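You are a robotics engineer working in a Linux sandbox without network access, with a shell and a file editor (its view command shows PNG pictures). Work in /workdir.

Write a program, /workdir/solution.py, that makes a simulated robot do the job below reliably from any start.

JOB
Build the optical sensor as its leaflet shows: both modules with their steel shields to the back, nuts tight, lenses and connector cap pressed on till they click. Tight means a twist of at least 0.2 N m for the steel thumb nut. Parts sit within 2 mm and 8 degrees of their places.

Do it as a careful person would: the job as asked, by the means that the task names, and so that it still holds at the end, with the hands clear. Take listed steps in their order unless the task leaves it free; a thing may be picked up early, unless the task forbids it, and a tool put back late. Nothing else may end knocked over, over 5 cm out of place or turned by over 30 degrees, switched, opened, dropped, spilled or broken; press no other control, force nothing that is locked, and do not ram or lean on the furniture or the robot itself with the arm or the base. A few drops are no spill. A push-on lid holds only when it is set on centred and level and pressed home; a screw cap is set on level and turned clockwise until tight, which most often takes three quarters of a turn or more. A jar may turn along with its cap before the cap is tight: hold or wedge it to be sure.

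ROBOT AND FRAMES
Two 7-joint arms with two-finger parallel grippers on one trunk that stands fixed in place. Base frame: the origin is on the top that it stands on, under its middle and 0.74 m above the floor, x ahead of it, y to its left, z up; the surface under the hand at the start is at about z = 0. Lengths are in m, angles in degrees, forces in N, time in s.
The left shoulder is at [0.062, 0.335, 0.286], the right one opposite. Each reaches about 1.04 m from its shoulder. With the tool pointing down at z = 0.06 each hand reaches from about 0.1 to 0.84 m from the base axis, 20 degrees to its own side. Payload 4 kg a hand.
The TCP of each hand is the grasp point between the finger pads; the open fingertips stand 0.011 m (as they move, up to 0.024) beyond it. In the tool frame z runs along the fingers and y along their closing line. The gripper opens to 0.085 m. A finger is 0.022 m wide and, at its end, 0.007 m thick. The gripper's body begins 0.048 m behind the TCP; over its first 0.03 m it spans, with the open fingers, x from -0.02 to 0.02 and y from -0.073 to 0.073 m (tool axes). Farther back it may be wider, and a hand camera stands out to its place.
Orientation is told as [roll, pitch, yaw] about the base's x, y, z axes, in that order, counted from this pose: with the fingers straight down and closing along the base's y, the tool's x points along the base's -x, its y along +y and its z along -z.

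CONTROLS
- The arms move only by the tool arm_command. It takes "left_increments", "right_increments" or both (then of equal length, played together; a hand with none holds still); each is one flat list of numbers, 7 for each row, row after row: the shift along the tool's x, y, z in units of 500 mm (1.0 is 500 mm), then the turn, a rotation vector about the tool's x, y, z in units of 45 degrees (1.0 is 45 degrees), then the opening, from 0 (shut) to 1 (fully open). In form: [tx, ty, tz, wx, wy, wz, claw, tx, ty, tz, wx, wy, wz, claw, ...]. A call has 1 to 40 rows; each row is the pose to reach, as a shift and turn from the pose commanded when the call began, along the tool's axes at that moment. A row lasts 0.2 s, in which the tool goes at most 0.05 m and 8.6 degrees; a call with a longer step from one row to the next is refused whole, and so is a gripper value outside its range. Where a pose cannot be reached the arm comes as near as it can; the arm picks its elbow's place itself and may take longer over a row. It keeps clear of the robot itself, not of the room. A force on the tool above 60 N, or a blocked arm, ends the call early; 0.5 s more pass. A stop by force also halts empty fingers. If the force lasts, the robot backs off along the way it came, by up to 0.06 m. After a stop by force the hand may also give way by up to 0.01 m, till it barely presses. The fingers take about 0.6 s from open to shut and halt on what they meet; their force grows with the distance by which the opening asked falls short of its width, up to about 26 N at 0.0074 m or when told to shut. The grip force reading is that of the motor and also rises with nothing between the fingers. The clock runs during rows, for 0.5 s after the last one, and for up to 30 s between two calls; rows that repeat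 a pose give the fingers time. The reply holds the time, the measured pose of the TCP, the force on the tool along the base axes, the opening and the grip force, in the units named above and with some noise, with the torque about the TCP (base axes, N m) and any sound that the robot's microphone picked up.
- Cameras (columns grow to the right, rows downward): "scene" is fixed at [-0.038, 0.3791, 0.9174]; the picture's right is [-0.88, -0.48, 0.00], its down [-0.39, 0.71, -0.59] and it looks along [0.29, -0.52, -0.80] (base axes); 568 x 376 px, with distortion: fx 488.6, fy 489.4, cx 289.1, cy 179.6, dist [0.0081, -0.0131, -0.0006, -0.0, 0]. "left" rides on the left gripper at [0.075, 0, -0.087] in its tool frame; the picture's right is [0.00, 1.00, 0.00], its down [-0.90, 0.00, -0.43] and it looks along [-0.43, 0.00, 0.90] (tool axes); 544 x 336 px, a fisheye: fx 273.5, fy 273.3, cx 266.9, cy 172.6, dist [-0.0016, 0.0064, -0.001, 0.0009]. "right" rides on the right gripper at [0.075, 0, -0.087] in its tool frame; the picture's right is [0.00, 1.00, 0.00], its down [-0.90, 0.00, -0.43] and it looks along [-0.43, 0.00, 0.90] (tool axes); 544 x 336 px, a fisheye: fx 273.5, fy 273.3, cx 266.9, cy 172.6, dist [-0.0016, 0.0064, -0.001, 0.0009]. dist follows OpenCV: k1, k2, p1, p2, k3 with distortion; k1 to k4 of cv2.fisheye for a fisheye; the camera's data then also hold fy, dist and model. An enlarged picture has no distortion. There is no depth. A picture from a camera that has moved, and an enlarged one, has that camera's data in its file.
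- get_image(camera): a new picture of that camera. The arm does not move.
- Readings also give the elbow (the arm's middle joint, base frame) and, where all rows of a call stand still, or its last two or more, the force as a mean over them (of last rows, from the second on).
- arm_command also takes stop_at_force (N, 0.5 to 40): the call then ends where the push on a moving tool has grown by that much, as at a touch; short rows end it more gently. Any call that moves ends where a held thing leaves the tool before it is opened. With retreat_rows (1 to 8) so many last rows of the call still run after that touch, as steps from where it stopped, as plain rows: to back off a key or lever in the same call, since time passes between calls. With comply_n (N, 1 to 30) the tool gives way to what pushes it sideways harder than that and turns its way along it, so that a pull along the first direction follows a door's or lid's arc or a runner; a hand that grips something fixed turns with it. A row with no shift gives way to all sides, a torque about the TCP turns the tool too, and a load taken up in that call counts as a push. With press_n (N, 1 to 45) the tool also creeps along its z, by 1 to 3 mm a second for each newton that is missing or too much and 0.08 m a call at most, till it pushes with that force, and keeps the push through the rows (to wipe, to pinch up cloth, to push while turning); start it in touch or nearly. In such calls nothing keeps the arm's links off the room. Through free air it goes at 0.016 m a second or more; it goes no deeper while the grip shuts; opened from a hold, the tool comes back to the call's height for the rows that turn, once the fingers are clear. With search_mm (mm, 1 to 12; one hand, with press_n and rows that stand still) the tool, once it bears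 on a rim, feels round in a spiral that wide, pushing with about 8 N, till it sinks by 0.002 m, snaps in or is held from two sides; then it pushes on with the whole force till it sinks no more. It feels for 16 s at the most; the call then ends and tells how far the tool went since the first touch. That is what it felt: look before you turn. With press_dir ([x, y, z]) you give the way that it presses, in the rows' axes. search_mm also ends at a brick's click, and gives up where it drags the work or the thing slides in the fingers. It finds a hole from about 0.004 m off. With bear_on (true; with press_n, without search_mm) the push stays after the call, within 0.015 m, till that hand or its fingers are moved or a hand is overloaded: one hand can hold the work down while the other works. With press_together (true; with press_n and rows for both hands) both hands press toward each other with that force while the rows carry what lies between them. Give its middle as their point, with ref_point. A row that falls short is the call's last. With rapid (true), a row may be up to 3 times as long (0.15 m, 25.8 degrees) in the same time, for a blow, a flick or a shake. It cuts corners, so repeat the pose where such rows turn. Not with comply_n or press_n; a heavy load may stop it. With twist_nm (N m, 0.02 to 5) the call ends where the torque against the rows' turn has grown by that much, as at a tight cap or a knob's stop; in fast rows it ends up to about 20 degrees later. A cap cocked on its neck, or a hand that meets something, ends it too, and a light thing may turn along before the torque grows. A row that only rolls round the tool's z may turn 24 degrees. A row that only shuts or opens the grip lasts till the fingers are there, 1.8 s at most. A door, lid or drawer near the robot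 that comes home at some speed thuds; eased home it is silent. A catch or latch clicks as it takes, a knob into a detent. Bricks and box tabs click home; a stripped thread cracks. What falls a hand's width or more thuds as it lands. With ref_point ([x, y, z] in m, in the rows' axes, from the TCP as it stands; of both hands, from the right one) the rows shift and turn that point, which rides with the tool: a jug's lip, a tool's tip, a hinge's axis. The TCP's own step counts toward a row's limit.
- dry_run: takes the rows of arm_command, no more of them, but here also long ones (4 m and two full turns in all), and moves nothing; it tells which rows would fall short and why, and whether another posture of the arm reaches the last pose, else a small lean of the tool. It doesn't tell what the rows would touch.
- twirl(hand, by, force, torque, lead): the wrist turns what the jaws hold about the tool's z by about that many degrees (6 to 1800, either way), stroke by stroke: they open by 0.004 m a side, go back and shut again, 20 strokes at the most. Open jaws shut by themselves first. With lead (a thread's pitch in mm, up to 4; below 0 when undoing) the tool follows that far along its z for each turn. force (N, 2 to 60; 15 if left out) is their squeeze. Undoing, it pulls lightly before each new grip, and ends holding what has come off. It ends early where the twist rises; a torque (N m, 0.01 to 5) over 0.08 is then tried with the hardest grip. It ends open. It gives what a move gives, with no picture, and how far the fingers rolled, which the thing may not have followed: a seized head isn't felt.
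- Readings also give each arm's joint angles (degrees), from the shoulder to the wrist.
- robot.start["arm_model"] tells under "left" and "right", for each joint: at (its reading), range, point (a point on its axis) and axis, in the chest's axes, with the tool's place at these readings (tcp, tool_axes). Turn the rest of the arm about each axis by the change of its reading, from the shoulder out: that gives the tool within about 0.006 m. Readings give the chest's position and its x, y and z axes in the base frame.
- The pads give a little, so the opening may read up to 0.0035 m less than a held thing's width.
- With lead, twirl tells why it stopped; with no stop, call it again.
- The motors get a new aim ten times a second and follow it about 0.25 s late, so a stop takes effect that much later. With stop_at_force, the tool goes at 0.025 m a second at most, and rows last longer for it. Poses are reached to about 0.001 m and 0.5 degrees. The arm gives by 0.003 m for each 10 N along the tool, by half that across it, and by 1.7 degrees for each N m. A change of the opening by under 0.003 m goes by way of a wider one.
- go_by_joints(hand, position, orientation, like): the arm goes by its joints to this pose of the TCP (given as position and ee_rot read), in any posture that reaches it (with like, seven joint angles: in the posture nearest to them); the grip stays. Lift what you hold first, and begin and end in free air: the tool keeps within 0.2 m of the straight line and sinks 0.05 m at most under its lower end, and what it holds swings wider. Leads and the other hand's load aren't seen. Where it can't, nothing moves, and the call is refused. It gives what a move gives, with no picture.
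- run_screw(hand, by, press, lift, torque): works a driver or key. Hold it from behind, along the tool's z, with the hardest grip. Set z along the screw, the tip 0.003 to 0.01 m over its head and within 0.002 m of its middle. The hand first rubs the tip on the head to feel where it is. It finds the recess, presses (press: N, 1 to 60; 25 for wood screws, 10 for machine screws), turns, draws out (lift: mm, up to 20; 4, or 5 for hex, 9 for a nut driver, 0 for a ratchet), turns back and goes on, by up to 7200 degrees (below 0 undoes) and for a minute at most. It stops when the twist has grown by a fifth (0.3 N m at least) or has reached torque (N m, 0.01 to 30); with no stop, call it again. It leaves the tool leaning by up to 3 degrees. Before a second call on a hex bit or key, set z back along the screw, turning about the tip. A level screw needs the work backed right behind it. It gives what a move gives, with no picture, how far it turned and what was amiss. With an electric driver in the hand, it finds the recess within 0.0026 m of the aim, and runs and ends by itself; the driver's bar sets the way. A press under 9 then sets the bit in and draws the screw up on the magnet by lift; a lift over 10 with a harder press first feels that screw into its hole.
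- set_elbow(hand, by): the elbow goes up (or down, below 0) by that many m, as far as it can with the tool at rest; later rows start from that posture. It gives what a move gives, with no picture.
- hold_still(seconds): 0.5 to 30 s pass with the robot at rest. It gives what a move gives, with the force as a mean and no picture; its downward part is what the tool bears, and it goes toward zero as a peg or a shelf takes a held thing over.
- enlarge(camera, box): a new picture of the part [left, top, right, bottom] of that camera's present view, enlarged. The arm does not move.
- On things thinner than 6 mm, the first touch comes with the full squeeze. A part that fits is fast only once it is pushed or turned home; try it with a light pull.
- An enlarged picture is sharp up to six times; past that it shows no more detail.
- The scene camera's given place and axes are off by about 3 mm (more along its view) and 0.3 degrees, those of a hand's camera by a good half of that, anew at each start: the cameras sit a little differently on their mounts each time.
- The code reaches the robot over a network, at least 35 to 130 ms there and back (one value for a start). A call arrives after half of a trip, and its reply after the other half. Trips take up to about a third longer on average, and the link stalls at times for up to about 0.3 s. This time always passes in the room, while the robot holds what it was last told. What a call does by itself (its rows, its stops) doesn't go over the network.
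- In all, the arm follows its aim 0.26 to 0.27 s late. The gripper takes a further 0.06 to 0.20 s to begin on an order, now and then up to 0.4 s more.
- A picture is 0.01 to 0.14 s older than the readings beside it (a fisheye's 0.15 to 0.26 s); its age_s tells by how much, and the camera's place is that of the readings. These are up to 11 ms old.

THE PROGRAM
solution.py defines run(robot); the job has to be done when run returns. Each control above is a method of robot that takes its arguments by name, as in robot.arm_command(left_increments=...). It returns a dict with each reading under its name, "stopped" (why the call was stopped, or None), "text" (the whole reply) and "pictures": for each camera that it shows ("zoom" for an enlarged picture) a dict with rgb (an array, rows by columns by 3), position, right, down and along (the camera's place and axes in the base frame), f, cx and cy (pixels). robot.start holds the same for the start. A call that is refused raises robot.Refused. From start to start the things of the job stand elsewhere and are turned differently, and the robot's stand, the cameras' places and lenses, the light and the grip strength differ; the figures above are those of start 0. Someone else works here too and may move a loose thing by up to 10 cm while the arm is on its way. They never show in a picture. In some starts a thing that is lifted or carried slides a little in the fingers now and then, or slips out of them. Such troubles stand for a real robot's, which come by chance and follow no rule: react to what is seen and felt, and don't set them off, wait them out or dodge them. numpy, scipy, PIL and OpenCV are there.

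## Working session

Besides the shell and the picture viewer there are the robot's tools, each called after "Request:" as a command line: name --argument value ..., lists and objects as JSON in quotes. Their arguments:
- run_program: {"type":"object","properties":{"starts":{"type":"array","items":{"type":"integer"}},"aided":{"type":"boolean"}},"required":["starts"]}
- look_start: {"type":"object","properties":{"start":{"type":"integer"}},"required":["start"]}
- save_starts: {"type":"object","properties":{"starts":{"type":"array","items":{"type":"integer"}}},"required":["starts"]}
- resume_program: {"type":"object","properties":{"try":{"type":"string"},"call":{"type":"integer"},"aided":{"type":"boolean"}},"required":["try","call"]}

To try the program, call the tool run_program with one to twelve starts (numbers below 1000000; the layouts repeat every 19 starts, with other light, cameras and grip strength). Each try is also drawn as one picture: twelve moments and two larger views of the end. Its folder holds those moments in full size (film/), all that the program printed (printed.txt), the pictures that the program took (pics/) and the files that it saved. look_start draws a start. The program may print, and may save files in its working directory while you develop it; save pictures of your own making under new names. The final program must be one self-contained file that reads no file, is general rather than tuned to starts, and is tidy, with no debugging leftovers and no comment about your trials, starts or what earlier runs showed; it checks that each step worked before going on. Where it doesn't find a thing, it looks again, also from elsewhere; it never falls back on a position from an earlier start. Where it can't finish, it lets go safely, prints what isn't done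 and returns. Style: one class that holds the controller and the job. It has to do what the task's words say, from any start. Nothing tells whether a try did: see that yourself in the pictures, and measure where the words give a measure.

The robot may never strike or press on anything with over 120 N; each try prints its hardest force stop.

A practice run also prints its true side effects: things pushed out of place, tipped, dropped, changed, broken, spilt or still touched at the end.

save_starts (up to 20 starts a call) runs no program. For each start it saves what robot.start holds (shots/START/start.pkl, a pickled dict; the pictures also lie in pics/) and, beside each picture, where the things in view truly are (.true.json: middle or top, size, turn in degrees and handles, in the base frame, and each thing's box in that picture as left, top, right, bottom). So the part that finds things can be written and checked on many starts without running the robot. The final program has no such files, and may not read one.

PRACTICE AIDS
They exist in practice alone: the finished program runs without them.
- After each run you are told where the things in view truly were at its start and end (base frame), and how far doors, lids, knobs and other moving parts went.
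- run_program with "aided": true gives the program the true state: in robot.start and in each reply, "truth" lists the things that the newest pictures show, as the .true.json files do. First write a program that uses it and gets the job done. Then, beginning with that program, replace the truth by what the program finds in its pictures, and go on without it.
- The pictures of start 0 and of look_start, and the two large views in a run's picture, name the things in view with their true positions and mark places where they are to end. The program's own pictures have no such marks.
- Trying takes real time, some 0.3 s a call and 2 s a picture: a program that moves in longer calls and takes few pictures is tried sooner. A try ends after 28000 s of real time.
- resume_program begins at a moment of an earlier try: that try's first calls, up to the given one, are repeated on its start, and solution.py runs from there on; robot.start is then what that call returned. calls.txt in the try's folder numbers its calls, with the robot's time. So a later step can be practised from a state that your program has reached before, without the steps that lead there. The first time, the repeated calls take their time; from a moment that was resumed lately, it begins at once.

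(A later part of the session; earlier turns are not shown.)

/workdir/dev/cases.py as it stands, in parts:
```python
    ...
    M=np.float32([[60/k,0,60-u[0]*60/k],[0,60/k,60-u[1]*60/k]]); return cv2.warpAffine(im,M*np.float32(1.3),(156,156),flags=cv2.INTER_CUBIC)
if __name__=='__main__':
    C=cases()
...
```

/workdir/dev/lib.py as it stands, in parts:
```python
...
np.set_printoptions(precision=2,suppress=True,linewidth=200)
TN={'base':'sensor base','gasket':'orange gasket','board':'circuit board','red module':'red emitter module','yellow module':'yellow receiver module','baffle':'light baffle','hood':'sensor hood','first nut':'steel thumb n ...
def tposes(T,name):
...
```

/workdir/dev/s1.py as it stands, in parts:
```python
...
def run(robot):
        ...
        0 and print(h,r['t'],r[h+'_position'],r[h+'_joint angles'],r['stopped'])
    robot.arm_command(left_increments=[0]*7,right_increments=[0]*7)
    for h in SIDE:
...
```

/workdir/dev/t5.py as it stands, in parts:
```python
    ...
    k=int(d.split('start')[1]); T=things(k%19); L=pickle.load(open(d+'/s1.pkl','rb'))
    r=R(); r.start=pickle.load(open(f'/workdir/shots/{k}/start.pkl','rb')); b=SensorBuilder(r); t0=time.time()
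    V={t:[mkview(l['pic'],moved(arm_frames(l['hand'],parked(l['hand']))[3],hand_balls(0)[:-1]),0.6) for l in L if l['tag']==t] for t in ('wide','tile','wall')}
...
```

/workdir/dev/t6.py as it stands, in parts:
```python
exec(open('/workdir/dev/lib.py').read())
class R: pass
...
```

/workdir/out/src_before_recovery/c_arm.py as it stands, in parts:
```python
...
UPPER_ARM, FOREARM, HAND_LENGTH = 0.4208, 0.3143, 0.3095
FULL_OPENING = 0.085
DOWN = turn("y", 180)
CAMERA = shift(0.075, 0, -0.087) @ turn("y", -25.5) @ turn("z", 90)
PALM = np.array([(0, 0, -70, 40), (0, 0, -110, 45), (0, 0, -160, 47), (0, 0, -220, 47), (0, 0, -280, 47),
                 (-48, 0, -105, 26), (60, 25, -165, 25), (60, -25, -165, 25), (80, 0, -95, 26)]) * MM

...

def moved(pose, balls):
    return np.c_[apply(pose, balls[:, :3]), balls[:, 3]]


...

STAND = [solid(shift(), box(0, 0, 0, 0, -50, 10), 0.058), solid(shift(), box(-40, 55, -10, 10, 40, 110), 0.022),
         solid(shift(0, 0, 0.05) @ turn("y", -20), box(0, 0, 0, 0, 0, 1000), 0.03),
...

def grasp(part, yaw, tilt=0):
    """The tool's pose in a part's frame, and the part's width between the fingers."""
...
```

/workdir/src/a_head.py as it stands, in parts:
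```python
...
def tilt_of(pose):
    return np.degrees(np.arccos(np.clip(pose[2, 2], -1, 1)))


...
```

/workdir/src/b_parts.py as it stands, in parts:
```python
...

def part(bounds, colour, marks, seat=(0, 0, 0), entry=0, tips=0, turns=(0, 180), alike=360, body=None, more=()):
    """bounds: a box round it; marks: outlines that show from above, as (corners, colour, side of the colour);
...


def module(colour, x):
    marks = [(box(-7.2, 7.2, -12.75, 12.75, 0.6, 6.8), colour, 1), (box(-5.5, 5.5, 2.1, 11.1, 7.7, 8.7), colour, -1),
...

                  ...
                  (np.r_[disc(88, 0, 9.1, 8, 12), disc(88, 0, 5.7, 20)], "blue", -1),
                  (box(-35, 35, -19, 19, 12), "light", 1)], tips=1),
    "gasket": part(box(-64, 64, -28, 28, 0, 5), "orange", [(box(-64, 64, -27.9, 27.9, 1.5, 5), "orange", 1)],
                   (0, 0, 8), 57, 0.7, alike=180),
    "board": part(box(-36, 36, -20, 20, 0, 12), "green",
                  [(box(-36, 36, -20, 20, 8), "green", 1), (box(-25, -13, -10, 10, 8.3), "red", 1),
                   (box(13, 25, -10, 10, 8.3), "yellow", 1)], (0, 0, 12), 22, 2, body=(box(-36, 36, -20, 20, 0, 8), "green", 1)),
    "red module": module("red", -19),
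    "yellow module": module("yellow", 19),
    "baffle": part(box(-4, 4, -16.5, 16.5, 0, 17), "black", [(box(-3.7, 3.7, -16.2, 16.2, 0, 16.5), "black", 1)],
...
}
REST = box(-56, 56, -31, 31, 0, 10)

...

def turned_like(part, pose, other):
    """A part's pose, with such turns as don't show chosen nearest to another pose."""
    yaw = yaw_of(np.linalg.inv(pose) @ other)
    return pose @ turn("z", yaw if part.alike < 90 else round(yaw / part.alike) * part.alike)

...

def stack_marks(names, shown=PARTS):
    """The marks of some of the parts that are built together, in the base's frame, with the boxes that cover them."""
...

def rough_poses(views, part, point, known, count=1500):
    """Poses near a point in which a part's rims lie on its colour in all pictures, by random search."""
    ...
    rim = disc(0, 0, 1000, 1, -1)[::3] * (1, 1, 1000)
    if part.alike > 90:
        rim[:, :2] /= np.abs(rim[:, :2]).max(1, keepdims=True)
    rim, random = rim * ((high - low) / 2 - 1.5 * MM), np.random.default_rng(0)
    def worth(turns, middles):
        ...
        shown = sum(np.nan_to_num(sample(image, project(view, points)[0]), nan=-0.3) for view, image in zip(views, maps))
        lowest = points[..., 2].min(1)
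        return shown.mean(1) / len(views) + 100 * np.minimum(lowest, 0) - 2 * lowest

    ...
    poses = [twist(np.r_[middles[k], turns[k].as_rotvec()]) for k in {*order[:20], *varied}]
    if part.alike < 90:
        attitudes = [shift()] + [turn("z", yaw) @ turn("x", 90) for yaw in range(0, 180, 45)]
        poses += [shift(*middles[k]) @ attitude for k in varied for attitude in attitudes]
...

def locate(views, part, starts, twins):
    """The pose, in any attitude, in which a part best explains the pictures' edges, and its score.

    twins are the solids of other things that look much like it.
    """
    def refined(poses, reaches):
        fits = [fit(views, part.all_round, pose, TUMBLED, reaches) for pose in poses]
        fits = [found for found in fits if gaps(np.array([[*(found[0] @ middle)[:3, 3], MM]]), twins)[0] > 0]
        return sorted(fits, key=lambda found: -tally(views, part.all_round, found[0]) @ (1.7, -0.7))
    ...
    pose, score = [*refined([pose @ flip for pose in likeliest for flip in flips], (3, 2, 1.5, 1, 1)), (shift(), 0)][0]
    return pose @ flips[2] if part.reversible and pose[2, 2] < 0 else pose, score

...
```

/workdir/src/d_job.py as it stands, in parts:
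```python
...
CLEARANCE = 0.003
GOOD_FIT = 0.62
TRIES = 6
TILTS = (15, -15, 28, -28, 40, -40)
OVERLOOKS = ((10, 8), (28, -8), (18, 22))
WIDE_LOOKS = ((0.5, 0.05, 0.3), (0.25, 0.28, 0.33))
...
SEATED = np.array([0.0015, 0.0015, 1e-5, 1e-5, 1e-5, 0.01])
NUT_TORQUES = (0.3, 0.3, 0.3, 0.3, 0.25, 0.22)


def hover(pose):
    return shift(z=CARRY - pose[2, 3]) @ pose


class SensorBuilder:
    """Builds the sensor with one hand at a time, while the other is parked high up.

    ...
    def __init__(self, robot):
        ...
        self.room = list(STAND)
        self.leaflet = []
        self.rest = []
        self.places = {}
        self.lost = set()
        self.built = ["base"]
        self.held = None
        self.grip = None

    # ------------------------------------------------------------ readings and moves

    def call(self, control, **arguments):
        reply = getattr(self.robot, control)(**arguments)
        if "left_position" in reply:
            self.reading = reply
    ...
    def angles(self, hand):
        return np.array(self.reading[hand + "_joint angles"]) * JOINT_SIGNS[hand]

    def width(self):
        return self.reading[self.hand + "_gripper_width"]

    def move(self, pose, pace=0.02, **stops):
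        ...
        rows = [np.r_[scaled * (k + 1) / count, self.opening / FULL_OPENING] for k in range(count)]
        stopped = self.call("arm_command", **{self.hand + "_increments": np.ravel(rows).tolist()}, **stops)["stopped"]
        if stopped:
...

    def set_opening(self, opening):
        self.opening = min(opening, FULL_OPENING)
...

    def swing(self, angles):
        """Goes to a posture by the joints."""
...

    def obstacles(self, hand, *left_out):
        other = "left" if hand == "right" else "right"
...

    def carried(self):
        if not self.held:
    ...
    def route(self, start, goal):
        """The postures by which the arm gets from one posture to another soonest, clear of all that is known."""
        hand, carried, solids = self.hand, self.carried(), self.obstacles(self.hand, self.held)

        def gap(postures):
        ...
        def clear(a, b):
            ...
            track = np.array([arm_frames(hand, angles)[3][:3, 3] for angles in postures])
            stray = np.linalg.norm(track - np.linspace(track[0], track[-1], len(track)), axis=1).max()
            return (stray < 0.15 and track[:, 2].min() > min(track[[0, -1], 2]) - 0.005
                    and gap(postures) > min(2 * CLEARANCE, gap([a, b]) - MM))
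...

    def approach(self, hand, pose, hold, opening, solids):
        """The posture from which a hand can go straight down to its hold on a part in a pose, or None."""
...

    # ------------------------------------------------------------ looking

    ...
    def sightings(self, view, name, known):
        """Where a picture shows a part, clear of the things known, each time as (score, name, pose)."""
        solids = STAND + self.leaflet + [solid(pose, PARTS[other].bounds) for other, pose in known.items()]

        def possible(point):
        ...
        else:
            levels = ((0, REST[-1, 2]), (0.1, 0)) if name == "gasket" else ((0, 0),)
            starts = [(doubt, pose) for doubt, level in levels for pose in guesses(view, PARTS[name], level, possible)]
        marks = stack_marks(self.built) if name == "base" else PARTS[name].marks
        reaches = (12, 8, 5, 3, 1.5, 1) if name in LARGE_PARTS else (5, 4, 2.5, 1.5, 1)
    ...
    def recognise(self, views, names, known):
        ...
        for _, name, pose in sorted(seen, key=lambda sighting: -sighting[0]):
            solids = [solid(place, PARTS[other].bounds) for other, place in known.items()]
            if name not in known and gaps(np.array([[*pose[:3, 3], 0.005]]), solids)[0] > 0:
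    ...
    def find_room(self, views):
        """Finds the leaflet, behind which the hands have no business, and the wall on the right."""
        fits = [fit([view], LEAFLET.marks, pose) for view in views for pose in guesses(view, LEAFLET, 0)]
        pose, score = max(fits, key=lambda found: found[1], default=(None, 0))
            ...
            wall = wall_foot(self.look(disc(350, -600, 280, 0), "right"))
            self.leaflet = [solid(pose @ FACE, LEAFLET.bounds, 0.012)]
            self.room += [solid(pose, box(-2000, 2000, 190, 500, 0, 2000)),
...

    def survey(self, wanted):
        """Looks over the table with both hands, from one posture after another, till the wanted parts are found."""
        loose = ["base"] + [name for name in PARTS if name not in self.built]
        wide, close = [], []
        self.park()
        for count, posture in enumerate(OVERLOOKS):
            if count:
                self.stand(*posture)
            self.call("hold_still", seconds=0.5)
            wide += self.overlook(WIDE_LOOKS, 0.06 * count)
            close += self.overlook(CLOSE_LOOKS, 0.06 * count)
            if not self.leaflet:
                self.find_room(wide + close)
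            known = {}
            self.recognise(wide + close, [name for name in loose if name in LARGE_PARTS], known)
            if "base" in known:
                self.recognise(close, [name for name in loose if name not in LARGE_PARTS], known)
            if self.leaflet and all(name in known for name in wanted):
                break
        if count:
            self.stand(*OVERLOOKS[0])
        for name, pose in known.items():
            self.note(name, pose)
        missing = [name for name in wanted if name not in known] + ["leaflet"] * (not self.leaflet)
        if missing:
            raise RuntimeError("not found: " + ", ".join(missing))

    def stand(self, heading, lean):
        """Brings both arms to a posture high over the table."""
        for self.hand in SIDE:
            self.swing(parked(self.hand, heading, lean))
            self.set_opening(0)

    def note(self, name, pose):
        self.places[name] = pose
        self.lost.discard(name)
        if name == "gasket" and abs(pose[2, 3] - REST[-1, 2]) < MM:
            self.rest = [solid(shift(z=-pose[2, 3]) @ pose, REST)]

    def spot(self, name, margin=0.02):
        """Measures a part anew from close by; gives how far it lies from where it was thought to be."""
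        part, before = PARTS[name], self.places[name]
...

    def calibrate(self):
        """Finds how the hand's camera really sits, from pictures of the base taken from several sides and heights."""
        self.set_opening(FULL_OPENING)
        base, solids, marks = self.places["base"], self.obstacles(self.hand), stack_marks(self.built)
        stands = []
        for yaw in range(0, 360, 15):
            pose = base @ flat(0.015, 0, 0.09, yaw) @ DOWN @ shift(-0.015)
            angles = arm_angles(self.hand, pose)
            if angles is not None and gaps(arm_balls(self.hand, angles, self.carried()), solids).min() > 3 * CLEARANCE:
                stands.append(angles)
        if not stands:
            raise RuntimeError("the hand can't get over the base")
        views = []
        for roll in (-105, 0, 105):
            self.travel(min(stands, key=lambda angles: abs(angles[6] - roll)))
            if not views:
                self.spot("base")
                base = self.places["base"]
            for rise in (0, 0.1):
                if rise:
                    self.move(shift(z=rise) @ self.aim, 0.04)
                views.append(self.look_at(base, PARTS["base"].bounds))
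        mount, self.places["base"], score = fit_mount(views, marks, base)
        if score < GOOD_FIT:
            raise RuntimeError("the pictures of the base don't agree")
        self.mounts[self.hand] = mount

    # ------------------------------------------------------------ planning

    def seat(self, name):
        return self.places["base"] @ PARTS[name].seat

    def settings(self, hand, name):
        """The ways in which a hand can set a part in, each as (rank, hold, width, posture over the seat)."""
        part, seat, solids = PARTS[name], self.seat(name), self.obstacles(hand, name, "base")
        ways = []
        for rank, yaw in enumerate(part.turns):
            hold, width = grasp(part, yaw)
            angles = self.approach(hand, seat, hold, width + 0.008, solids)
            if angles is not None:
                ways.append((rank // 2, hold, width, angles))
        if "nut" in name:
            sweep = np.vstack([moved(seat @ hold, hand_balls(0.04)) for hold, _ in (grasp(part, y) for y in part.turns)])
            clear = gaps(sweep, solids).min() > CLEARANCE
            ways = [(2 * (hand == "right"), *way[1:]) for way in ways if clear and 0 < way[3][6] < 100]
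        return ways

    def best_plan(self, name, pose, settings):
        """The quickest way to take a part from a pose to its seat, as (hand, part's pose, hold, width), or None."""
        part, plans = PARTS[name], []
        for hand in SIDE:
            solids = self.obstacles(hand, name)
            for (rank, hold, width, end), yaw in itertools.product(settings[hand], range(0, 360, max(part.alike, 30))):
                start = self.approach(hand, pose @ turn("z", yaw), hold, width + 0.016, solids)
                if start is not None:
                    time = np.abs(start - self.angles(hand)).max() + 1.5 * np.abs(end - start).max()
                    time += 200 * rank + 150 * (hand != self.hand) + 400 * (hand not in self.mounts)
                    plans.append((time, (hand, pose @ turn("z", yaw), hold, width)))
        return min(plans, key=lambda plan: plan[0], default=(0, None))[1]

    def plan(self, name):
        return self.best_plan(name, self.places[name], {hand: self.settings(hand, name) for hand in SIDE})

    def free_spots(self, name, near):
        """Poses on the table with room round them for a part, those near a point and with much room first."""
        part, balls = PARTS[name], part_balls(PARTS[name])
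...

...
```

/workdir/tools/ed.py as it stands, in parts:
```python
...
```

View /workdir/out/a.png

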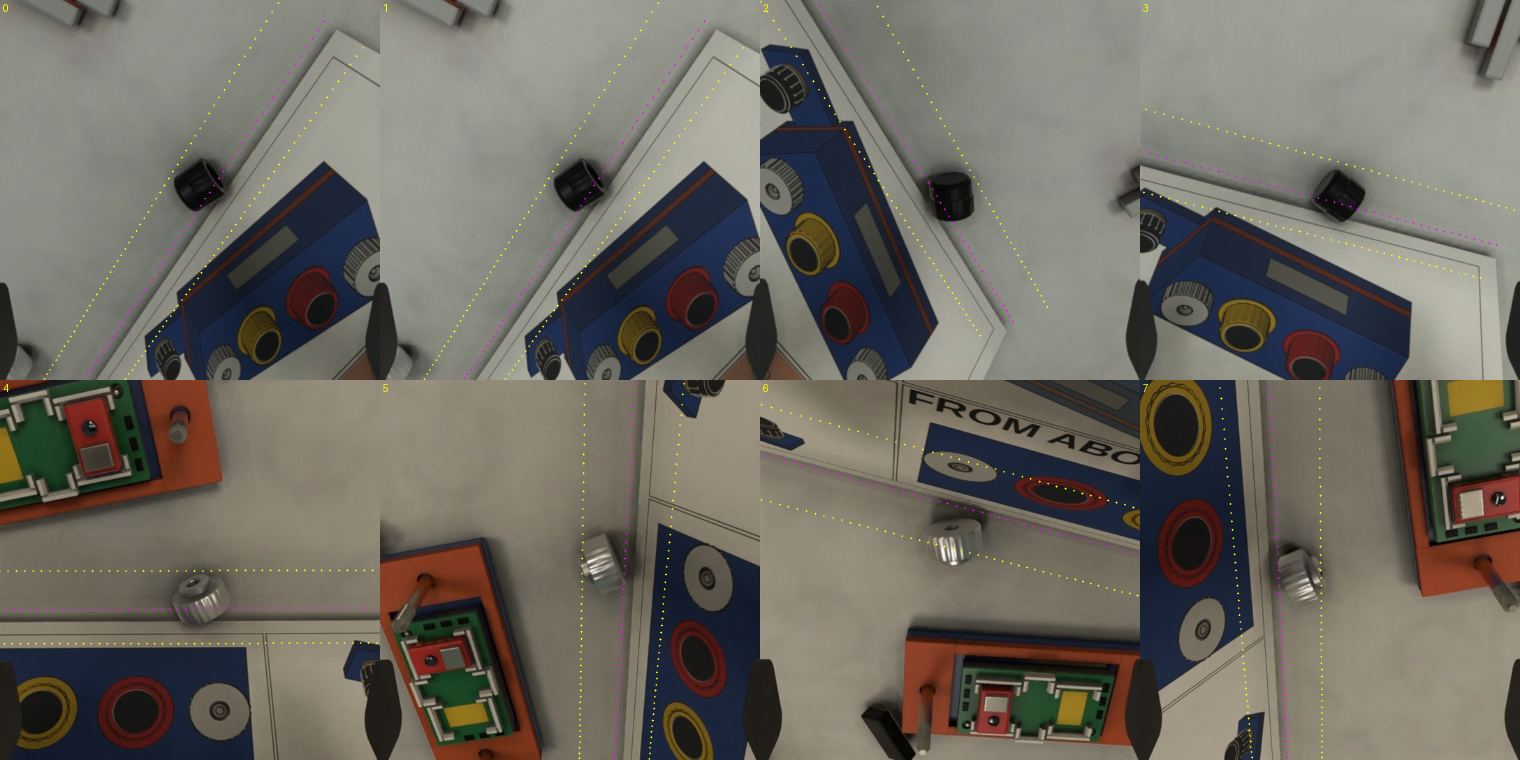

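```bash
cd /workdir; python3 - <<'E'
exec(open('tools/ed.py').read())
f='src/b_parts.py'
between(f,'def part(bounds','def module(','''def part(bounds, colour, marks, seat=(0, 0, 0), entry=0, tips=0, turns=(0, 180), alike=360, body=None, more=(),
         blocks=None, handles=None, levels=(0,)):
    """Describes a thing; lengths outside the shapes are in mm.

    bounds: a box round it
    marks: outlines that show from above, as (corners, colour, side of the colour)
    seat: its place on the base
    entry: the height at which it may first touch on the way there
    tips: the fingertips' height on it
    turns: how the hand may stand to the base to set it in, best first
    alike: the turn after which it looks the same; under 90 it is round
    body: its outline from any side, if not the first mark
    more: further marks that tell which side is up
    blocks: boxes that fit it more closely than its bounds
    handles: boxes on which it can be pinched, each with the axes along which the fingers may close (o: any diameter)
    levels: the heights on which it may lie loose
    """
    body, is_round = body or marks[0], alike < 90
    waist = box(-1000, 1000, -1000, 1000, -0.1, 0.1)[[0, -1]] + (0, 0, bounds[-1, 2] / 2)
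    faces = [(*mark, waist) for mark in [*marks, *more] if mark is not body]
    return SimpleNamespace(
        bounds=bounds, colour=colour, marks=marks, seat=shift(*np.array(seat) * MM), entry=entry * MM, tips=tips * MM,
        turns=turns, alike=alike, round=is_round, all_round=[body, *faces], reversible=not faces,
        hull=disc(0, 0, bounds[-1, 0] / MM, 0, bounds[-1, 2] / MM) if is_round else bounds, blocks=blocks or [bounds],
        handles=handles or [(bounds, "oz" if is_round else "xyz")], levels=np.array(levels) * MM)


''')
sub(f,'''                  (box(-35, 35, -19, 19, 12), "light", 1)], tips=1),''','''                  (box(-35, 35, -19, 19, 12), "light", 1)], tips=1, handles=[(box(-48, 64, -28, 28, 0, 8), "y")],
                 blocks=[box(-64, 64, -28, 28, 0, 8), box(-36, 36, -20, 20, 0, 12), box(64, 103, -15, 15, 0, 8),
                         box(79, 97, -9, 9, 0, 20), box(-55, -49, -3, 3, 0, 58), box(49, 55, -3, 3, 0, 58)]),''')
sub(f,'''                   (0, 0, 8), 57, 0.7, alike=180),''','''                   (0, 0, 8), 57, 0.7, alike=180, levels=(10, 0),
                   handles=[(box(-64, 64, -28, 28, 0, 5), "yz"), (box(-64, -39, -6, 6, 0, 5), "x"),
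                            (box(39, 64, -6, 6, 0, 5), "x")]),''')
sub(f,'''(0, 0, 12), 22, 2, body=(box(-36, 36, -20, 20, 0, 8), "green", 1)),''','''(0, 0, 12), 22, 2,
                  body=(box(-36, 36, -20, 20, 0, 8), "green", 1), blocks=[box(-36, 36, -20, 20, 0, 8)],
                  handles=[(box(-36, 36, -20, 20, 0, 8), "xyz")]),''')
between(f,'REST = box(','def turned_like','''THINGS = {
    **PARTS,
    "rest": part(box(-56, 56, -31, 31, 0, 10), "grey", [(box(-56, 56, -31, 31, 0, 10), "grey", 1)],
                 blocks=[box(-56, -38, -31, 31, 0, 10), box(38, 56, -31, 31, 0, 10), box(-38, 38, -14, 14, 0, 2)]),
    "leaflet": part(box(-224, 224, -52, 318, -162, 16), "any", [(box(-212, 212, 0, 306, 0), "any", 1)],
                    blocks=[box(-212, 212, -10, 306, -150, 0)]),
}

# The leaflet leans back on its lower edge; it is known by its figure "from above".
FACE = turn("x", 61.5)
FIGURE = part(box(8, 190, 0, 40, 0, 72), "blue",
              [(apply(FACE, corners), colour, 1) for corners, colour in (
                  (box(8, 148, 19, 82, 0), "blue"), (box(140, 190, 34, 67, 0), "blue"),
                  (disc(57, 50, 16, 0), "red"), (disc(99, 50, 16, 0), "yellow"))])


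''')
sub(f,'yaw if part.alike < 90 else','yaw if part.round else')
sub(f,'''def stack_marks(''','''def lowest(part, pose):
    return apply(pose, part.hull)[:, 2].min()


def on_table(part, pose):
    """A part in the attitude of a pose, with its middle over the origin and its lowest point on the table."""
    return shift(*-apply(pose, part.bounds.mean(0))[:2], -lowest(part, pose)) @ pose


def levelled(part, pose):
    """The pose in which a part lies loose, flat and upright, if that is about how it lies; else None."""
    poses = [flat(*pose[:2, 3], level, yaw_of(pose)) for level in part.levels]
    return next((level for level in poses if apart(part, pose, level) < 3 * MM), None)


def stack_marks(''')
sub(f,'''    if part.alike > 90:
        rim''','''    if not part.round:
        rim''')
sub(f,'''    if part.alike < 90:
        attitudes''','''    if part.round:
        attitudes''')
sub(f,'''        lowest = points[..., 2].min(1)
        return shown.mean(1) / len(views) + 100 * np.minimum(lowest, 0) - 2 * lowest''','''        height = points[..., 2].min(1)
        return shown.mean(1) / len(views) + 100 * np.minimum(height, 0) - 2 * height''')
sub(f,'''def rough_poses(''','''def traces(view, colour, known):
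    """The points on the table at which a picture shows a stray patch of a colour."""
    _, _, stats, middles = cv2.connectedComponentsWithStats(np.uint8(stray(view, colour, known) > 0.3))
    points = on_plane(view, middles[1:][stats[1:, cv2.CC_STAT_AREA] > 20], 0.008)
    return list(points[in_sight(view, points)])


def rough_poses(''')
sub(f,'''def locate(views, part, starts, twins):''','''def locate(views, part, starts, solids):''')
sub(f,'''pictures' edges, and its score.

    twins are the solids of other things that look much like it.
    """''','''pictures' edges, and its score.

    Its middle has to lie outside the solids.
    """''')
sub(f,'''[:3, 3], MM]]), twins)[0] > 0]''','''[:3, 3], 2 * MM]]), solids)[0] > 0]''')
sub(f,'''    return pose @ flips[2] if part.reversible and pose[2, 2] < 0 else pose, score''','''    if part.round:
        pose = pose @ turn("z", np.degrees(np.arctan2(pose[2, 1], pose[2, 0])))
    return pose @ flips[2] if part.reversible and pose[2, 2] < 0 else pose, score''')

f='src/c_arm.py'
sub(f,'''FULL_OPENING = 0.085
''','''FULL_OPENING = 0.085
CARRY = 0.07  # what the hand moves over the table keeps this high
CLEARANCE = 0.003
PLAY = 0.009  # the fingers open this much wider than a part where room is scarce
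''')
sub(f,'''def moved(pose''','''def fine_hand(opening, margin=0.4):
    """The hand's balls, with points for the fingertips that count as clear at a margin (mm) from a solid."""
    half, tip, balls = opening / 2 / MM, fingertip(opening) / MM, hand_balls(opening)
    points = [(x, side * (half + y), tip - z, margin - CLEARANCE / MM) for x in np.linspace(-11, 11, 5) for side in (1, -1)
              for y, z in ((0, 0), (7, 0), (0, 7), (8, 7), (0, 14), (9, 14), (0, 22), (10, 22))]
    return np.r_[np.array(points) * MM, balls[balls[:, 3] > 0.012]]


def moved(pose''')
sub(f,'''STAND = [solid(''','''TABLE = solid(shift(), box(-2000, 2000, -2000, 2000, -100, 0))
STAND = [solid(''')
s=open('/workdir/'+f).read(); s=s[:s.index('def grasp(')]+'''# ---------------------------------------------------------------- holds
# A hold is the tool's pose in a part's frame.

PAD = np.array([(x, 0, -z) for z in range(1, 35, 2) for x in range(-10, 11, 2)]) * MM
CLOSINGS = {"x": [turn("z", 90), turn("z", 270)], "y": [shift(), turn("z", 180)], "z": [turn("x", 90), turn("x", 270)],
            "o": [turn("z", yaw) for yaw in range(0, 360, 15)]}
STEEPEST = 60


def grasp(part, yaw):
    """The hold from above in which a part is set in, and the part's width between the fingers."""
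    width = np.ptp(part.bounds, axis=0)[0 if yaw % 180 == 90 and not part.round else 1]
    return flat(0, 0, part.tips + fingertip(width), yaw) @ DOWN, width


def backed(tool, rise):
    """A tool's pose drawn up along its pads."""
    way = (0, 0, 1) - tool[:3, 1] * tool[2, 1]
    return shift(*way * rise / max(way[2], 0.5)) @ tool


def way_in(part, pose, hold):
    """The tool's poses on its way to a hold: over the part, just clear of it, and at it."""
    near = backed(pose @ hold, 0.03)
    return shift(z=max(CARRY - 0.03 - lowest(part, pose), 0)) @ near, near, pose @ hold


def pinches(part, pose):
    """The holds on a part in any pose, in groups that differ only in place: (holds, width, how poor each grip is)."""
    for corners, axes in part.handles:
        for axis, closing in ((axis, closing) for axis in axes for closing in CLOSINGS[axis]):
            half = np.ptp(corners, axis=0) / 2
            half = np.r_[4 * MM, half[1:]] if axis == "o" else np.abs(half @ closing[:3, :3])
            grid = np.array(list(itertools.product(np.linspace(-1, 1, 15), [0], np.linspace(-1, 1, 15)))) * (half + 6 * MM)
            for pitch in (turn("y", angle) for angle in range(0, 360, 15)):
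                if 180 - tilt_of(pose @ closing @ pitch) > STEEPEST or 2 * half[1] + PLAY > FULL_OPENING:
                    continue
                pads = apply(pitch, PAD) + grid[:, None]
                touch = np.all(np.abs(pads) <= half, 2)
                area = 4 * touch.sum(1)
                lever = np.linalg.norm(np.sum(pads * touch[..., None], 1), axis=1) * 4 / np.maximum(area, 1)
                good = (area > 25) & ~touch[:, -11:].any(1)
                holds = [shift(*corners.mean(0)) @ closing @ shift(*place) @ pitch @ shift(z=-fingertip(2 * half[1]))
                         for place in grid[good]]
                if holds:
                    yield np.array(holds), 2 * half[1], 1500 / area[good] + 0.6 * lever[good] / MM


def heights(pose, holds, balls):
    """For each of a group of holds, how high the lowest of the hand's balls stays over the table."""
    balls = moved(pose @ holds[0], balls)
    return (balls[:, 2] - balls[:, 3]).min() + (holds[:, :3, 3] - holds[0, :3, 3]) @ pose[2, :3]


def stances(part, holds, width):
    """For each of a group of holds, the most upright pose in which the hand can set the part on the table."""
    upright = turn("x", 180 * (part.reversible and holds[0, 2, 2] > 0))
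    tool = upright @ holds[0]
    lean = 180 - tilt_of(tool)
    axis = np.cross(tool[:3, 2] + 1e-6 * tool[:3, 0], (0, 0, -1))
    poses = [on_table(part, twist(np.r_[0, 0, 0, axis / np.linalg.norm(axis) * np.radians(lean - left)]) @ upright)
             for left in np.linspace(min(lean, STEEPEST), 0, 13)]
    clear = np.array([heights(pose, holds, fine_hand(width + PLAY, -4)) > CLEARANCE for pose in poses])
    clear[-1] = True
    return np.array(poses)[clear.argmax(0)]


def room_round(pose, holds, width, solids):
    """For each of a group of holds, how near the hand comes to the solids as it takes the part."""
    tool = pose @ holds[0]
    balls = np.vstack([moved(tool, fine_hand(width))]
                      + [moved(backed(tool, rise), fine_hand(width + PLAY)) for rise in (0, 0.008, 0.018, 0.03)])
    shifts = np.c_[(holds[:, :3, 3] - holds[0, :3, 3]) @ pose[:3, :3].T, np.zeros(len(holds))]
    return gaps((balls + shifts[:, None]).reshape(-1, 4), solids).reshape(len(holds), -1).min(1)


def best_pinches(part, pose, solids):
    """The best hold from each direction by which a part can be taken and set down no worse than it lies,
    each as (cost, hold, width, the pose in which it is set down)."""
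    def tilts(poses):
        cosines = np.abs(poses[..., 2, 2]) if part.reversible else poses[..., 2, 2]
        return np.degrees(np.arccos(np.clip(cosines, -1, 1)))

    own = [solid(shift(), block) for block in part.blocks]
    for holds, width, costs in pinches(part, pose):
        ends = stances(part, holds, width)
        costs += tilts(ends) + ((180 - tilt_of(pose @ holds[0])) ** 2 + (180 - np.degrees(
            np.arccos(np.clip((ends @ holds)[:, 2, 2], -1, 1)))) ** 2) / 100
        fit_for_it = (heights(pose, holds, fine_hand(width)) > CLEARANCE) & (tilts(ends) < tilts(pose) + 15)
        if fit_for_it.any():
            holds, ends, costs = holds[fit_for_it], ends[fit_for_it], costs[fit_for_it]
            room = room_round(pose, holds, width, solids)
            costs += np.where(room > CLEARANCE, 5 * np.maximum(6 - room / MM, 0), np.inf)
            best = np.argmin(costs)
            if np.isfinite(costs[best]) and gaps(moved(holds[best], PALM), own).min() > 0:
                yield costs[best], holds[best], width, ends[best]
'''
open('/workdir/'+f,'w').write(s)
sub(f,'''    def tilts(poses):
        cosines = np.abs(poses[..., 2, 2]) if part.reversible else poses[..., 2, 2]
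        return np.degrees(np.arccos(np.clip(cosines, -1, 1)))
''','''    def tilts(poses):
        return np.minimum(tilt_of(poses), 180 - tilt_of(poses)) if part.reversible else tilt_of(poses)
''')
sub(f,'''        costs += tilts(ends) + ((180 - tilt_of(pose @ holds[0])) ** 2 + (180 - np.degrees(
            np.arccos(np.clip((ends @ holds)[:, 2, 2], -1, 1)))) ** 2) / 100
        fit_for_it =''','''        costs += tilts(ends) + (lean_of(pose @ holds) ** 2 + lean_of(ends @ holds) ** 2) / 100
        fit_for_it =''')
sub(f,'fit_for_it','usable',5)
sub(f,'180 - tilt_of(pose @ closing @ pitch)','lean_of(pose @ closing @ pitch)')
sub(f,'lean = 180 - tilt_of(tool)','lean = lean_of(tool)')
sub(f,'''def backed(''','''def lean_of(tool):
    return 180 - tilt_of(tool)


def backed(''')
sub('src/a_head.py','np.clip(pose[2, 2], -1, 1)','np.clip(pose[..., 2, 2], -1, 1)')
E
cp src/d_job.py out/d_job_before.py
```

```text
(no output)
```

```bash
cd /workdir; python3 - <<'E'
exec(open('tools/ed.py').read())
f='src/d_job.py'
sub(f,'''CARRY = 0.07  # what the hand moves over the table keeps this high
CLEARANCE = 0.003
GOOD_FIT = 0.62
TRIES = 6
TILTS = (15, -15, 28, -28, 40, -40)
''','''GOOD_FIT = 0.62
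TRIES = 9
MIDDLE = np.array([0.33, 0])
''')
sub(f,'''

def hover(pose):
    return shift(z=CARRY - pose[2, 3]) @ pose

''','\n')
sub(f,'''        self.leaflet = []
        self.rest = []
        self.places = {}
        self.lost = set()
''','''        self.places = {}
        self.lost = set()
        self.examined = set()
''')
between(f,'    def set_opening(','    def swing(','''    def feel(self, pose, pace, force):
        """Goes gently to a pose; tells whether the hand met something on the way, twice over."""
        return all(self.move(pose, pace, stop_at_force=force) for _ in range(2))

    def set_opening(self, opening):
        self.opening = min(opening, FULL_OPENING)
        self.move(self.aim)

    def check_hold(self):
        if self.held and (self.width() < 1.5 * MM or "left the tool" in (self.reading["stopped"] or "")):
            raise RuntimeError(f"the {self.let_go()} has left the fingers")

    def let_go(self):
        """Takes note that the held part is free, somewhere under the hand; gives its name."""
        name, pose, self.held = self.held, self.tool() @ self.grip, None
        self.places[name] = flat(*pose[:2, 3], 0, yaw_of(pose))
        self.lost.add(name)
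        return name

''')
between(f,'    def obstacles(','    def carried(','''    def surroundings(self, hand):
        return self.room + parked_solids("left" if hand == "right" else "right")

    def obstacles(self, hand, *left_out):
        return self.surroundings(hand) + [solid(pose, THINGS[name].bounds) for name, pose in self.places.items()
                                          if name not in left_out]

    def blocks(self, *left_out):
        """Solids that fit the things on the table closely, also the parts that are built together."""
        poses = {**self.places, **{name: self.seat(name) for name in self.built}}
        return [solid(pose, block) for name, pose in poses.items() if name not in left_out
                for block in THINGS[name].blocks]

''')
sub(f,'self.carried(), self.obstacles(self.hand, self.held)\n','self.carried(), self.obstacles(self.hand, self.held) + [TABLE]\n')
sub(f,'''            stray = np.linalg.norm(track''','''            bulge = np.linalg.norm(track''')
sub(f,'return (stray < 0.15','return (bulge < 0.15')
between(f,'    def approach(','    # ------------------------------------------------------------ looking','''    def approach(self, hand, tools, balls, solids):
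        """The first posture of a hand that can go through some poses clear of the solids, or None."""
        postures = [arm_angles(hand, tool) for tool in tools]
        if any(angles is None for angles in postures) or np.ptp(postures, axis=0)[6] > 90:
            return None
        clear = gaps(np.vstack([arm_balls(hand, angles, balls) for angles in postures]), solids).min() > CLEARANCE
        return postures[0] if clear else None

    def stands(self, hand, point, ahead, rolls):
        """Clear postures with the open hand over a point, with the wrist as near to some angles as may be."""
        solids, balls = self.obstacles(hand), hand_balls(FULL_OPENING) + (0, 0, 0, 2 * CLEARANCE)
        postures = [self.approach(hand, [flat(*point, yaw) @ DOWN @ shift(ahead)], balls, solids)
                    for yaw in range(0, 360, 15)]
        postures = [angles for angles in postures if angles is not None]
        return [min(postures, key=lambda angles: abs(angles[6] - roll)) for roll in rolls if postures]

''')
sub(f,'''        solids = STAND + self.leaflet + [solid(pose, PARTS[other].bounds) for other, pose in known.items()]
''','''        solids = STAND + [solid(pose, THINGS[other].bounds) for other, pose in known.items() if other != "rest"]
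''')
sub(f,'''            levels = ((0, REST[-1, 2]), (0.1, 0)) if name == "gasket" else ((0, 0),)
            starts = [(doubt, pose) for doubt, level in levels for pose in guesses(view, PARTS[name], level, possible)]
''','''            starts = [(0.1 * rank, pose) for rank, level in enumerate(PARTS[name].levels)
                      for pose in guesses(view, PARTS[name], level, possible)]
''')
sub(f,'solids = [solid(place, PARTS[other].bounds) for other','solids = [solid(place, THINGS[other].bounds) for other')
sub(f,'''fit([view], LEAFLET.marks, pose) for view in views for pose in guesses(view, LEAFLET, 0)]''','''fit([view], FIGURE.marks, pose) for view in views for pose in guesses(view, FIGURE, 0)]''')
sub(f,'''self.leaflet = [solid(pose @ FACE, LEAFLET.bounds, 0.012)]''','''self.places["leaflet"] = pose @ FACE''')
between(f,'    def survey(','    def stand(','''    def survey(self, wanted):
        """Looks over the table with both hands, from one posture after another, till the wanted things show.

        Gives the things that it sees and the closer pictures. A part that has fallen or lies askew isn't noted.
        """
        loose = ["base"] + [name for name in PARTS if name not in self.built]
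        wide, close = [], []
        self.park()
        for count, posture in enumerate(OVERLOOKS):
            if count:
                self.stand(*posture)
            self.call("hold_still", seconds=0.5)
            wide += self.overlook(WIDE_LOOKS, 0.06 * count)
            close += self.overlook(CLOSE_LOOKS, 0.06 * count)
            if "leaflet" not in self.places:
                self.find_room(wide + close)
            seen = {name: pose for name, pose in self.places.items() if name == "leaflet"}
            self.recognise(wide + close, [name for name in loose if name in LARGE_PARTS], seen)
            known = {**{name: pose for name, pose in self.places.items() if name == "base"}, **seen}
            if "base" in known:
                self.recognise(close, [name for name in loose if name not in LARGE_PARTS], known)
            if all(name in (seen if name == "base" else known) for name in wanted):
                break
        if count:
            self.stand(*OVERLOOKS[0])
        for name, pose in known.items():
            if name == "base" or name not in self.lost | self.examined:
                self.note(name, pose)
        missing = [name for name in wanted if name not in self.places]
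        if missing:
            raise RuntimeError("not found: " + ", ".join(missing))
        return known, close

''')
between(f,'    def note(','    def spot(','''    def note(self, name, pose):
        self.places[name] = pose
        self.lost.discard(name)
        self.examined.discard(name)
        if name == "gasket" and abs(pose[2, 3] - PARTS[name].levels[0]) < 0.1 * MM:
            self.places["rest"] = shift(z=-pose[2, 3]) @ pose

''')
between(f,'    def calibrate(','    # ------------------------------------------------------------ planning','''    def calibrate(self):
        """Finds how the hand's camera really sits, from pictures of the base taken from several sides and heights."""
        stands = self.stands(self.hand, apply(self.places["base"], (0.015, 0, 0.09)), -0.015, (-105, 0, 105))
        if self.hand in self.mounts or not stands:
            return
        self.set_opening(FULL_OPENING)
        views = []
        for angles in stands:
            self.travel(angles)
            if not views and self.spot("base") > 0.03:
                raise RuntimeError("the base has moved")
            views.append(self.look_at(self.places["base"], PARTS["base"].bounds))
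            self.move(shift(z=0.1) @ self.aim, 0.04)
            views.append(self.look_at(self.places["base"], PARTS["base"].bounds))
        mount, self.places["base"], score = fit_mount(views, stack_marks(self.built), self.places["base"])
        if score < GOOD_FIT:
            raise RuntimeError("the pictures of the base don't agree")
        self.mounts[self.hand] = mount

    # ------------------------------------------------------------ parts that have fallen or been moved

    def known_marks(self, left_out):
        marks = [(THINGS[name].all_round[0], pose) for name, pose in self.places.items() if name not in (left_out, "base")]
        return marks + [(mark, self.places["base"]) for mark in stack_marks(self.built)]

    def look_round(self, point, size):
        """Pictures from four sides of the table round a point, wide enough for a part of some size near it."""
        height = 0.11 + size
        self.rise(height)
        ways = [(hand, self.stands(hand, (*point + share * (MIDDLE - point), height), 0.015, (-135, -45, 45, 135)))
                for share in (0, 0.2) for hand in SIDE]
        hand, stands = max(ways, key=lambda way: (min(len({angles[6] for angles in way[1]}), 3),
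                                                  way[0] in self.mounts, way[0] == self.hand))
        views = []
        if stands:
            self.use(hand)
            self.calibrate()
            self.set_opening(FULL_OPENING)
        for angles in sorted(stands, key=lambda angles: -angles[6] * np.sign(self.angles(hand)[6])):
            self.travel(angles)
            self.call("hold_still", seconds=0.5)
            view = self.look(disc(*point / MM, size / MM + 55, 0, 40))
            views.append(dict(view, slack=max(view["slack"], MM)))
        return views

    def examine(self, name, point):
        """Looks closely for a part near a point, in any attitude; tells whether it is there."""
        part, seat = PARTS[name], self.seat(name)
        views = self.look_round(point, np.abs(part.bounds).max())
        if not views:
            return False
        starts = rough_poses(views, part, point, self.known_marks(name))
        if np.linalg.norm(seat[:2, 3] - point) < 0.06:
            starts += [seat @ shift(*offset * MM) for offset in np.array(list(itertools.product((-8, 0, 8), (-8, 0, 8), (0, 5))))]
        pose, score = locate(views, part, starts, [] if name in LARGE_PARTS else self.blocks(name, "base"))
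        if score < GOOD_FIT:
            return False
        if lowest(part, pose) < (2 if self.hand in self.mounts else 8) * MM:
            pose = shift(z=-lowest(part, pose)) @ pose
        level = levelled(part, pose)
        self.note(name, pose if level is None else level)
        self.examined.add(name)
        return True

    def find(self, name):
        """Looks for a part where it was last, then wherever the table shows it or its colour, then all round."""
        last = self.places[name][:2, 3]
        if self.examine(name, last):
            return
        known, views = self.survey([name])
        points = [point[:2] for view in views for point in traces(view, PARTS[name].colour, self.known_marks(name))]
        points = [known[name][:2, 3]] * (name in known) if name in known else []
        raise RuntimeError

''')
between(f,'''        points = [point[:2] for view in views''','    # ------------------------------------------------------------ planning','''        marks, tried = self.known_marks(name), []
        sighted = [pose[:2, 3] for other, pose in known.items() if other == name]
        stains = [point[:2] for view in views for point in traces(view, PARTS[name].colour, marks)]
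        ring = list(last + disc(0, 0, 110, 0)[::6, :2])
        for point in sighted + sorted(stains, key=lambda point: np.linalg.norm(point - last)) + ring:
            if len(tried) < 14 and all(np.linalg.norm(point - other) > 0.045 for other in tried):
                tried.append(point)
                if self.examine(name, point):
                    return
        raise RuntimeError(f"the {name} isn't to be found")

''')
s=open('/workdir/'+f).read()
s=s[:s.index('    def seat(self')]+'''    def seat(self, name):
        return self.places["base"] @ PARTS[name].seat

    def over_seat(self, name):
        """A part's pose squared up to its seat, if it lies level in it or right over it; else None."""
        pose, seat = self.places[name], self.seat(name)
        seat[2, 3] = max(seat[2, 3], pose[2, 3])
        if apart(PARTS[name], pose, seat) > 3.5 * MM:
            return None
        seat[:2, 3] = pose[:2, 3]
        return seat

    def settings(self, hand, name):
        """The ways in which a hand can set a part in, each as (rank, hold, width, posture over the seat)."""
        part, seat, solids = PARTS[name], self.seat(name), self.obstacles(hand, name, "base")
        ways = []
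        for rank, yaw in enumerate(part.turns):
            hold, width = grasp(part, yaw)
            angles = self.approach(hand, way_in(part, seat, hold), hand_balls(width + PLAY), solids)
            if angles is not None:
                ways.append((rank // 2, hold, width, angles))
        if "nut" in name:
            sweep = np.vstack([moved(seat @ hold, hand_balls(0.04)) for hold, _ in (grasp(part, y) for y in part.turns)])
            clear = gaps(sweep, solids).min() > CLEARANCE
            ways = [(2 * (hand == "right"), *way[1:]) for way in ways if clear and 0 < way[3][6] < 100]
        return ways

    def all_settings(self, name):
        return [(hand, *way) for hand in SIDE for way in self.settings(hand, name)]

    def best_plan(self, name, pose, settings):
        """The quickest way to take a part from a pose to its seat, as (hand, part's pose, hold, width), or None."""
        part, plans, solids = PARTS[name], [], {hand: self.obstacles(hand, name) for hand in SIDE}
        yaws = range(0, 360, max(part.alike, 30)) if levelled(part, pose) is not None else ()
        for (hand, rank, hold, width, end), yaw in itertools.product(settings, yaws):
            turned = pose @ turn("z", yaw)
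            start = self.approach(hand, way_in(part, turned, hold), hand_balls(width + WIDE_PLAY), solids[hand])
            if start is not None:
                time = np.abs(start - self.angles(hand)).max() + 1.5 * np.abs(end - start).max()
                time += 200 * rank + 150 * (hand != self.hand) + 400 * (hand not in self.mounts)
                plans.append((time, (hand, turned, hold, width)))
        return min(plans, key=lambda plan: plan[0], default=(0, None))[1]

    def free_spots(self, name, near):
        """Poses on the table with room round them for a part, those near a point and with much room first."""
        part, balls = PARTS[name], part_balls(PARTS[name])
        spots = [flat(x, y, 0, yaw) for x in np.arange(0.14, 0.5, 0.02) for y in np.arange(-0.3, 0.31, 0.02)
                 for yaw in range(0, part.alike, 30)]
        room = gaps(np.vstack([moved(spot, balls) for spot in spots]), self.obstacles(self.hand, name))
        room = room.reshape(len(spots), -1).min(1)
        cost = np.linalg.norm(np.array(spots)[:, :2, 3] - near[:2], axis=1) - 6 * np.minimum(room, 0.045)
        return [spots[k] for k in np.argsort(cost) if room[k] > 0.015]

    def takings(self, name):
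        """The ways to take a part however it lies, best first, each as (cost, hand, posture, hold, width, stance).

        A little chance in the costs keeps a hold that has failed from being chosen every time.
        """
        part, pose, blocks, ways = PARTS[name], self.places[name], self.blocks(name), []
        for (cost, hold, width, stance), hand in itertools.product(best_pinches(part, pose, blocks), SIDE):
            start = self.approach(hand, way_in(part, pose, hold), fine_hand(width + PLAY), self.surroundings(hand) + blocks)
            if start is not None:
                ways.append((cost + 8 * (hand != self.hand) + self.chance.uniform(0, 8), hand, start, hold, width, stance))
        return sorted(ways, key=lambda way: way[0])

    def ferry_plan(self, name, takings, spots, serves=lambda spot: True):
        """A way to bring a part to the first of some spots that serves, as (hand, hold, width, pose there), or None."""
        part, solids = PARTS[name], {hand: self.obstacles(hand, name) for hand in SIDE}
        yaws = range(0, 360, max(part.alike, 45))
        for group, spot in itertools.product((takings[:6], takings[6:24], takings[24:60]), spots):
            ways = []
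            for (cost, hand, start, hold, width, stance), yaw in itertools.product(group, yaws):
                pose = spot @ turn("z", yaw) @ stance
                end = self.approach(hand, way_in(part, pose, hold), hand_balls(width + PLAY), solids[hand])
                if end is not None:
                    ways.append((cost + 0.05 * np.abs(end - start).max(), (hand, hold, width, pose)))
            if ways and serves(spot):
                return min(ways, key=lambda way: way[0])[1]
        return None

    def awkward_parts(self, base):
        """How many loose parts would have to be moved first with the base in a pose; many if one can't go in."""
        before, self.places["base"] = self.places["base"], base
        count = 0
        for name in (name for name in PARTS if name not in self.built):
            settings = self.all_settings(name)
            count += 20 if not settings else self.best_plan(name, self.places[name], settings) is None
        self.places["base"] = before
        return count

    def base_plan(self):
        """A way to bring the bare base to where the hands can serve it better, or None if it stands well."""
        now = self.awkward_parts(self.places["base"])
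        if now < 2:
            return None
        takings = self.takings("base")
        spots = [spot for spot in self.free_spots("base", MIDDLE)[:200] if self.ferry_plan("base", takings, [spot])][:24]
        counts = [self.awkward_parts(spot) for spot in spots]
        better = [spots[k] for k in np.argsort(counts, kind="stable") if counts[k] <= now - 2]
        return self.ferry_plan("base", takings, better)

    # ------------------------------------------------------------ handling

    def reach_for(self, name, hand, hold, opening):
        """Brings the open fingers round a part; one that hasn't just been examined is measured from above first."""
        self.use(hand)
        self.set_opening(opening)
        self.travel(arm_angles(hand, way_in(PARTS[name], self.places[name], hold)[0]))
        if name not in self.examined and self.spot(name) > 0.015:
            raise RuntimeError(f"the {name} lies elsewhere")
        over, near, at = way_in(PARTS[name], self.places[name], hold)
        self.move(over)
        if self.feel(near, 0.005, 5) or self.move(at, 0.0025, stop_at_force=4) and (
                np.linalg.norm(between(self.tool(), at)[:3]) > 4.5 * MM):
            self.lost.add(name)
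            raise RuntimeError(f"the fingers met something on the way to the {name}")

    def take(self, name, hold, width):
        opening = self.opening
        self.set_opening(0)
        if self.width() < 1.5 * MM or abs(self.width() - width) > 4.5 * MM:
            self.set_opening(opening)
            self.lost.add(name)
            raise RuntimeError(f"the fingers didn't close on the {name} as they should")
        offset = np.linalg.inv(hold) @ np.linalg.inv(self.places[name]) @ self.tool()
        self.held, self.grip = name, shift(-offset[0, 3], 0, -offset[2, 3]) @ np.linalg.inv(hold)

    def lift(self):
        """Takes the held part straight up to the height at which it is carried."""
        self.heard = ""
        height = CARRY - lowest(PARTS[self.held], self.aim @ self.grip)
        if height > MM:
            slow = height if self.held in self.examined else min(height, 0.01)
            top = shift(z=height) @ self.aim
            self.move(shift(z=slow) @ self.aim, 0.005)
            if slow < height:
                self.move(top)

    def release(self):
        self.let_go()
        self.set_opening(self.width() + PLAY)
        self.rise()

    def rise(self, height=CARRY + 0.025):
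        """Takes the empty hand up, clear of the parts."""
        if self.aim[2, 3] < height - MM:
            self.move(backed(self.aim, 0.025), 0.006)
        if self.aim[2, 3] < height - MM:
            self.move(shift(z=height - self.aim[2, 3]) @ self.aim)

    def put_down(self, pose):
        """Sets the held part on the table in a pose, by feel."""
        over, near, at = way_in(PARTS[self.held], pose, np.linalg.inv(self.grip))
        self.travel(arm_angles(self.hand, over))
        if not self.feel(near, 0.005, 5):
            self.feel(shift(z=-0.004) @ at, 0.002, 3)
        self.release()

    def ferry(self, name, way):
        """Brings a part to another spot on the table and finds how it lies there."""
        if way is None:
            self.lost.add(name)
            raise RuntimeError(f"no hand can get at the {name}")
        hand, hold, width, pose = way
        self.reach_for(name, hand, hold, width + PLAY)
        self.take(name, hold, width)
        self.lift()
        self.put_down(pose)
        if name in self.examined:
            self.find(name)
        else:
            self.spot(name)

    def give_up_hold(self):
        """Sets what the hand holds down on a free spot, or right below if there is none."""
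        self.lift()
        name, start = self.held, self.angles(self.hand)
        pose = self.aim @ self.grip
        stance = on_table(PARTS[name], turn("z", -yaw_of(pose)) @ pose)
        way = self.ferry_plan(name, [(0, self.hand, start, np.linalg.inv(self.grip), self.width(), stance)],
                              self.free_spots(name, pose[:2, 3]))
        self.put_down(way[3] if way else shift(z=-lowest(PARTS[name], pose)) @ pose)

    def measure_grip(self):
        """Measures how the held part sits in the fingers now; tells whether it shows there."""
        part, tool = PARTS[self.held], self.tool()
        view = dict(self.look_at(tool @ self.grip, part.bounds, 0.006), balls=np.zeros((0, 4)))
        tool = self.tool()
        pose, score = fit([view], part.marks, tool @ self.grip, SLIDING, (4, 3, 2, 1.5, 1, 1), tool)
        if score > 0.5:
            self.grip = np.linalg.inv(tool) @ pose
        return score > 0.5

    def measure_seat(self, name):
        """A part's seat, as the parts right round it show it; the gasket lies too loosely to tell."""
        view = self.look_at(self.seat(name), PARTS[name].bounds, 0.012 if name in LARGE_PARTS else 0.02)
        marks = stack_marks(self.built, [other for other in self.built if other != "gasket"])
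        return fit([view], marks, self.places["base"], SEATED, (2.5, 1.5, 1, 1), self.seat(name))[0] @ PARTS[name].seat

    def bring_over(self, name):
        """Carries a part to the base, measures its seat and the hold, and gives the tool's pose at the seat."""
        part, hold, solids = PARTS[name], np.linalg.inv(self.grip), self.obstacles(self.hand, name)
        ahead = {"gasket": [], "hood": [], "board": [(-0.055, 0)]}.get(name, [(-0.04, 0)])
        stands = [self.approach(self.hand, [way_in(part, self.seat(name), hold)[0] @ shift(*offset)],
                                self.carried() + (0, 0, 0, CLEARANCE), solids)
                  for offset in ahead + [(0, 0.095), (0, -0.095), (0, 0)]]
        self.travel(next((angles for angles in stands if angles is not None), None))
        if self.spot("base") > 0.015:
            raise RuntimeError("the base has moved")
        seat = self.measure_seat(name)
        self.move(way_in(part, seat, hold)[0])
        if not self.measure_grip() or lean_of(self.grip) > (4 if "nut" in name else 12):
            raise RuntimeError(f"the {name} has slid too far in the fingers")
        return seat @ np.linalg.inv(self.grip)

    def height(self, tool):
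        """How high the held part is over its seat, with the tool in a pose."""
        return (tool @ self.grip)[2, 3] - PARTS[self.held].seat[2, 3]

    def push_home(self, name):
        """Lowers the held part, pushing harder step by step; tells whether it is home, by its click or its height."""
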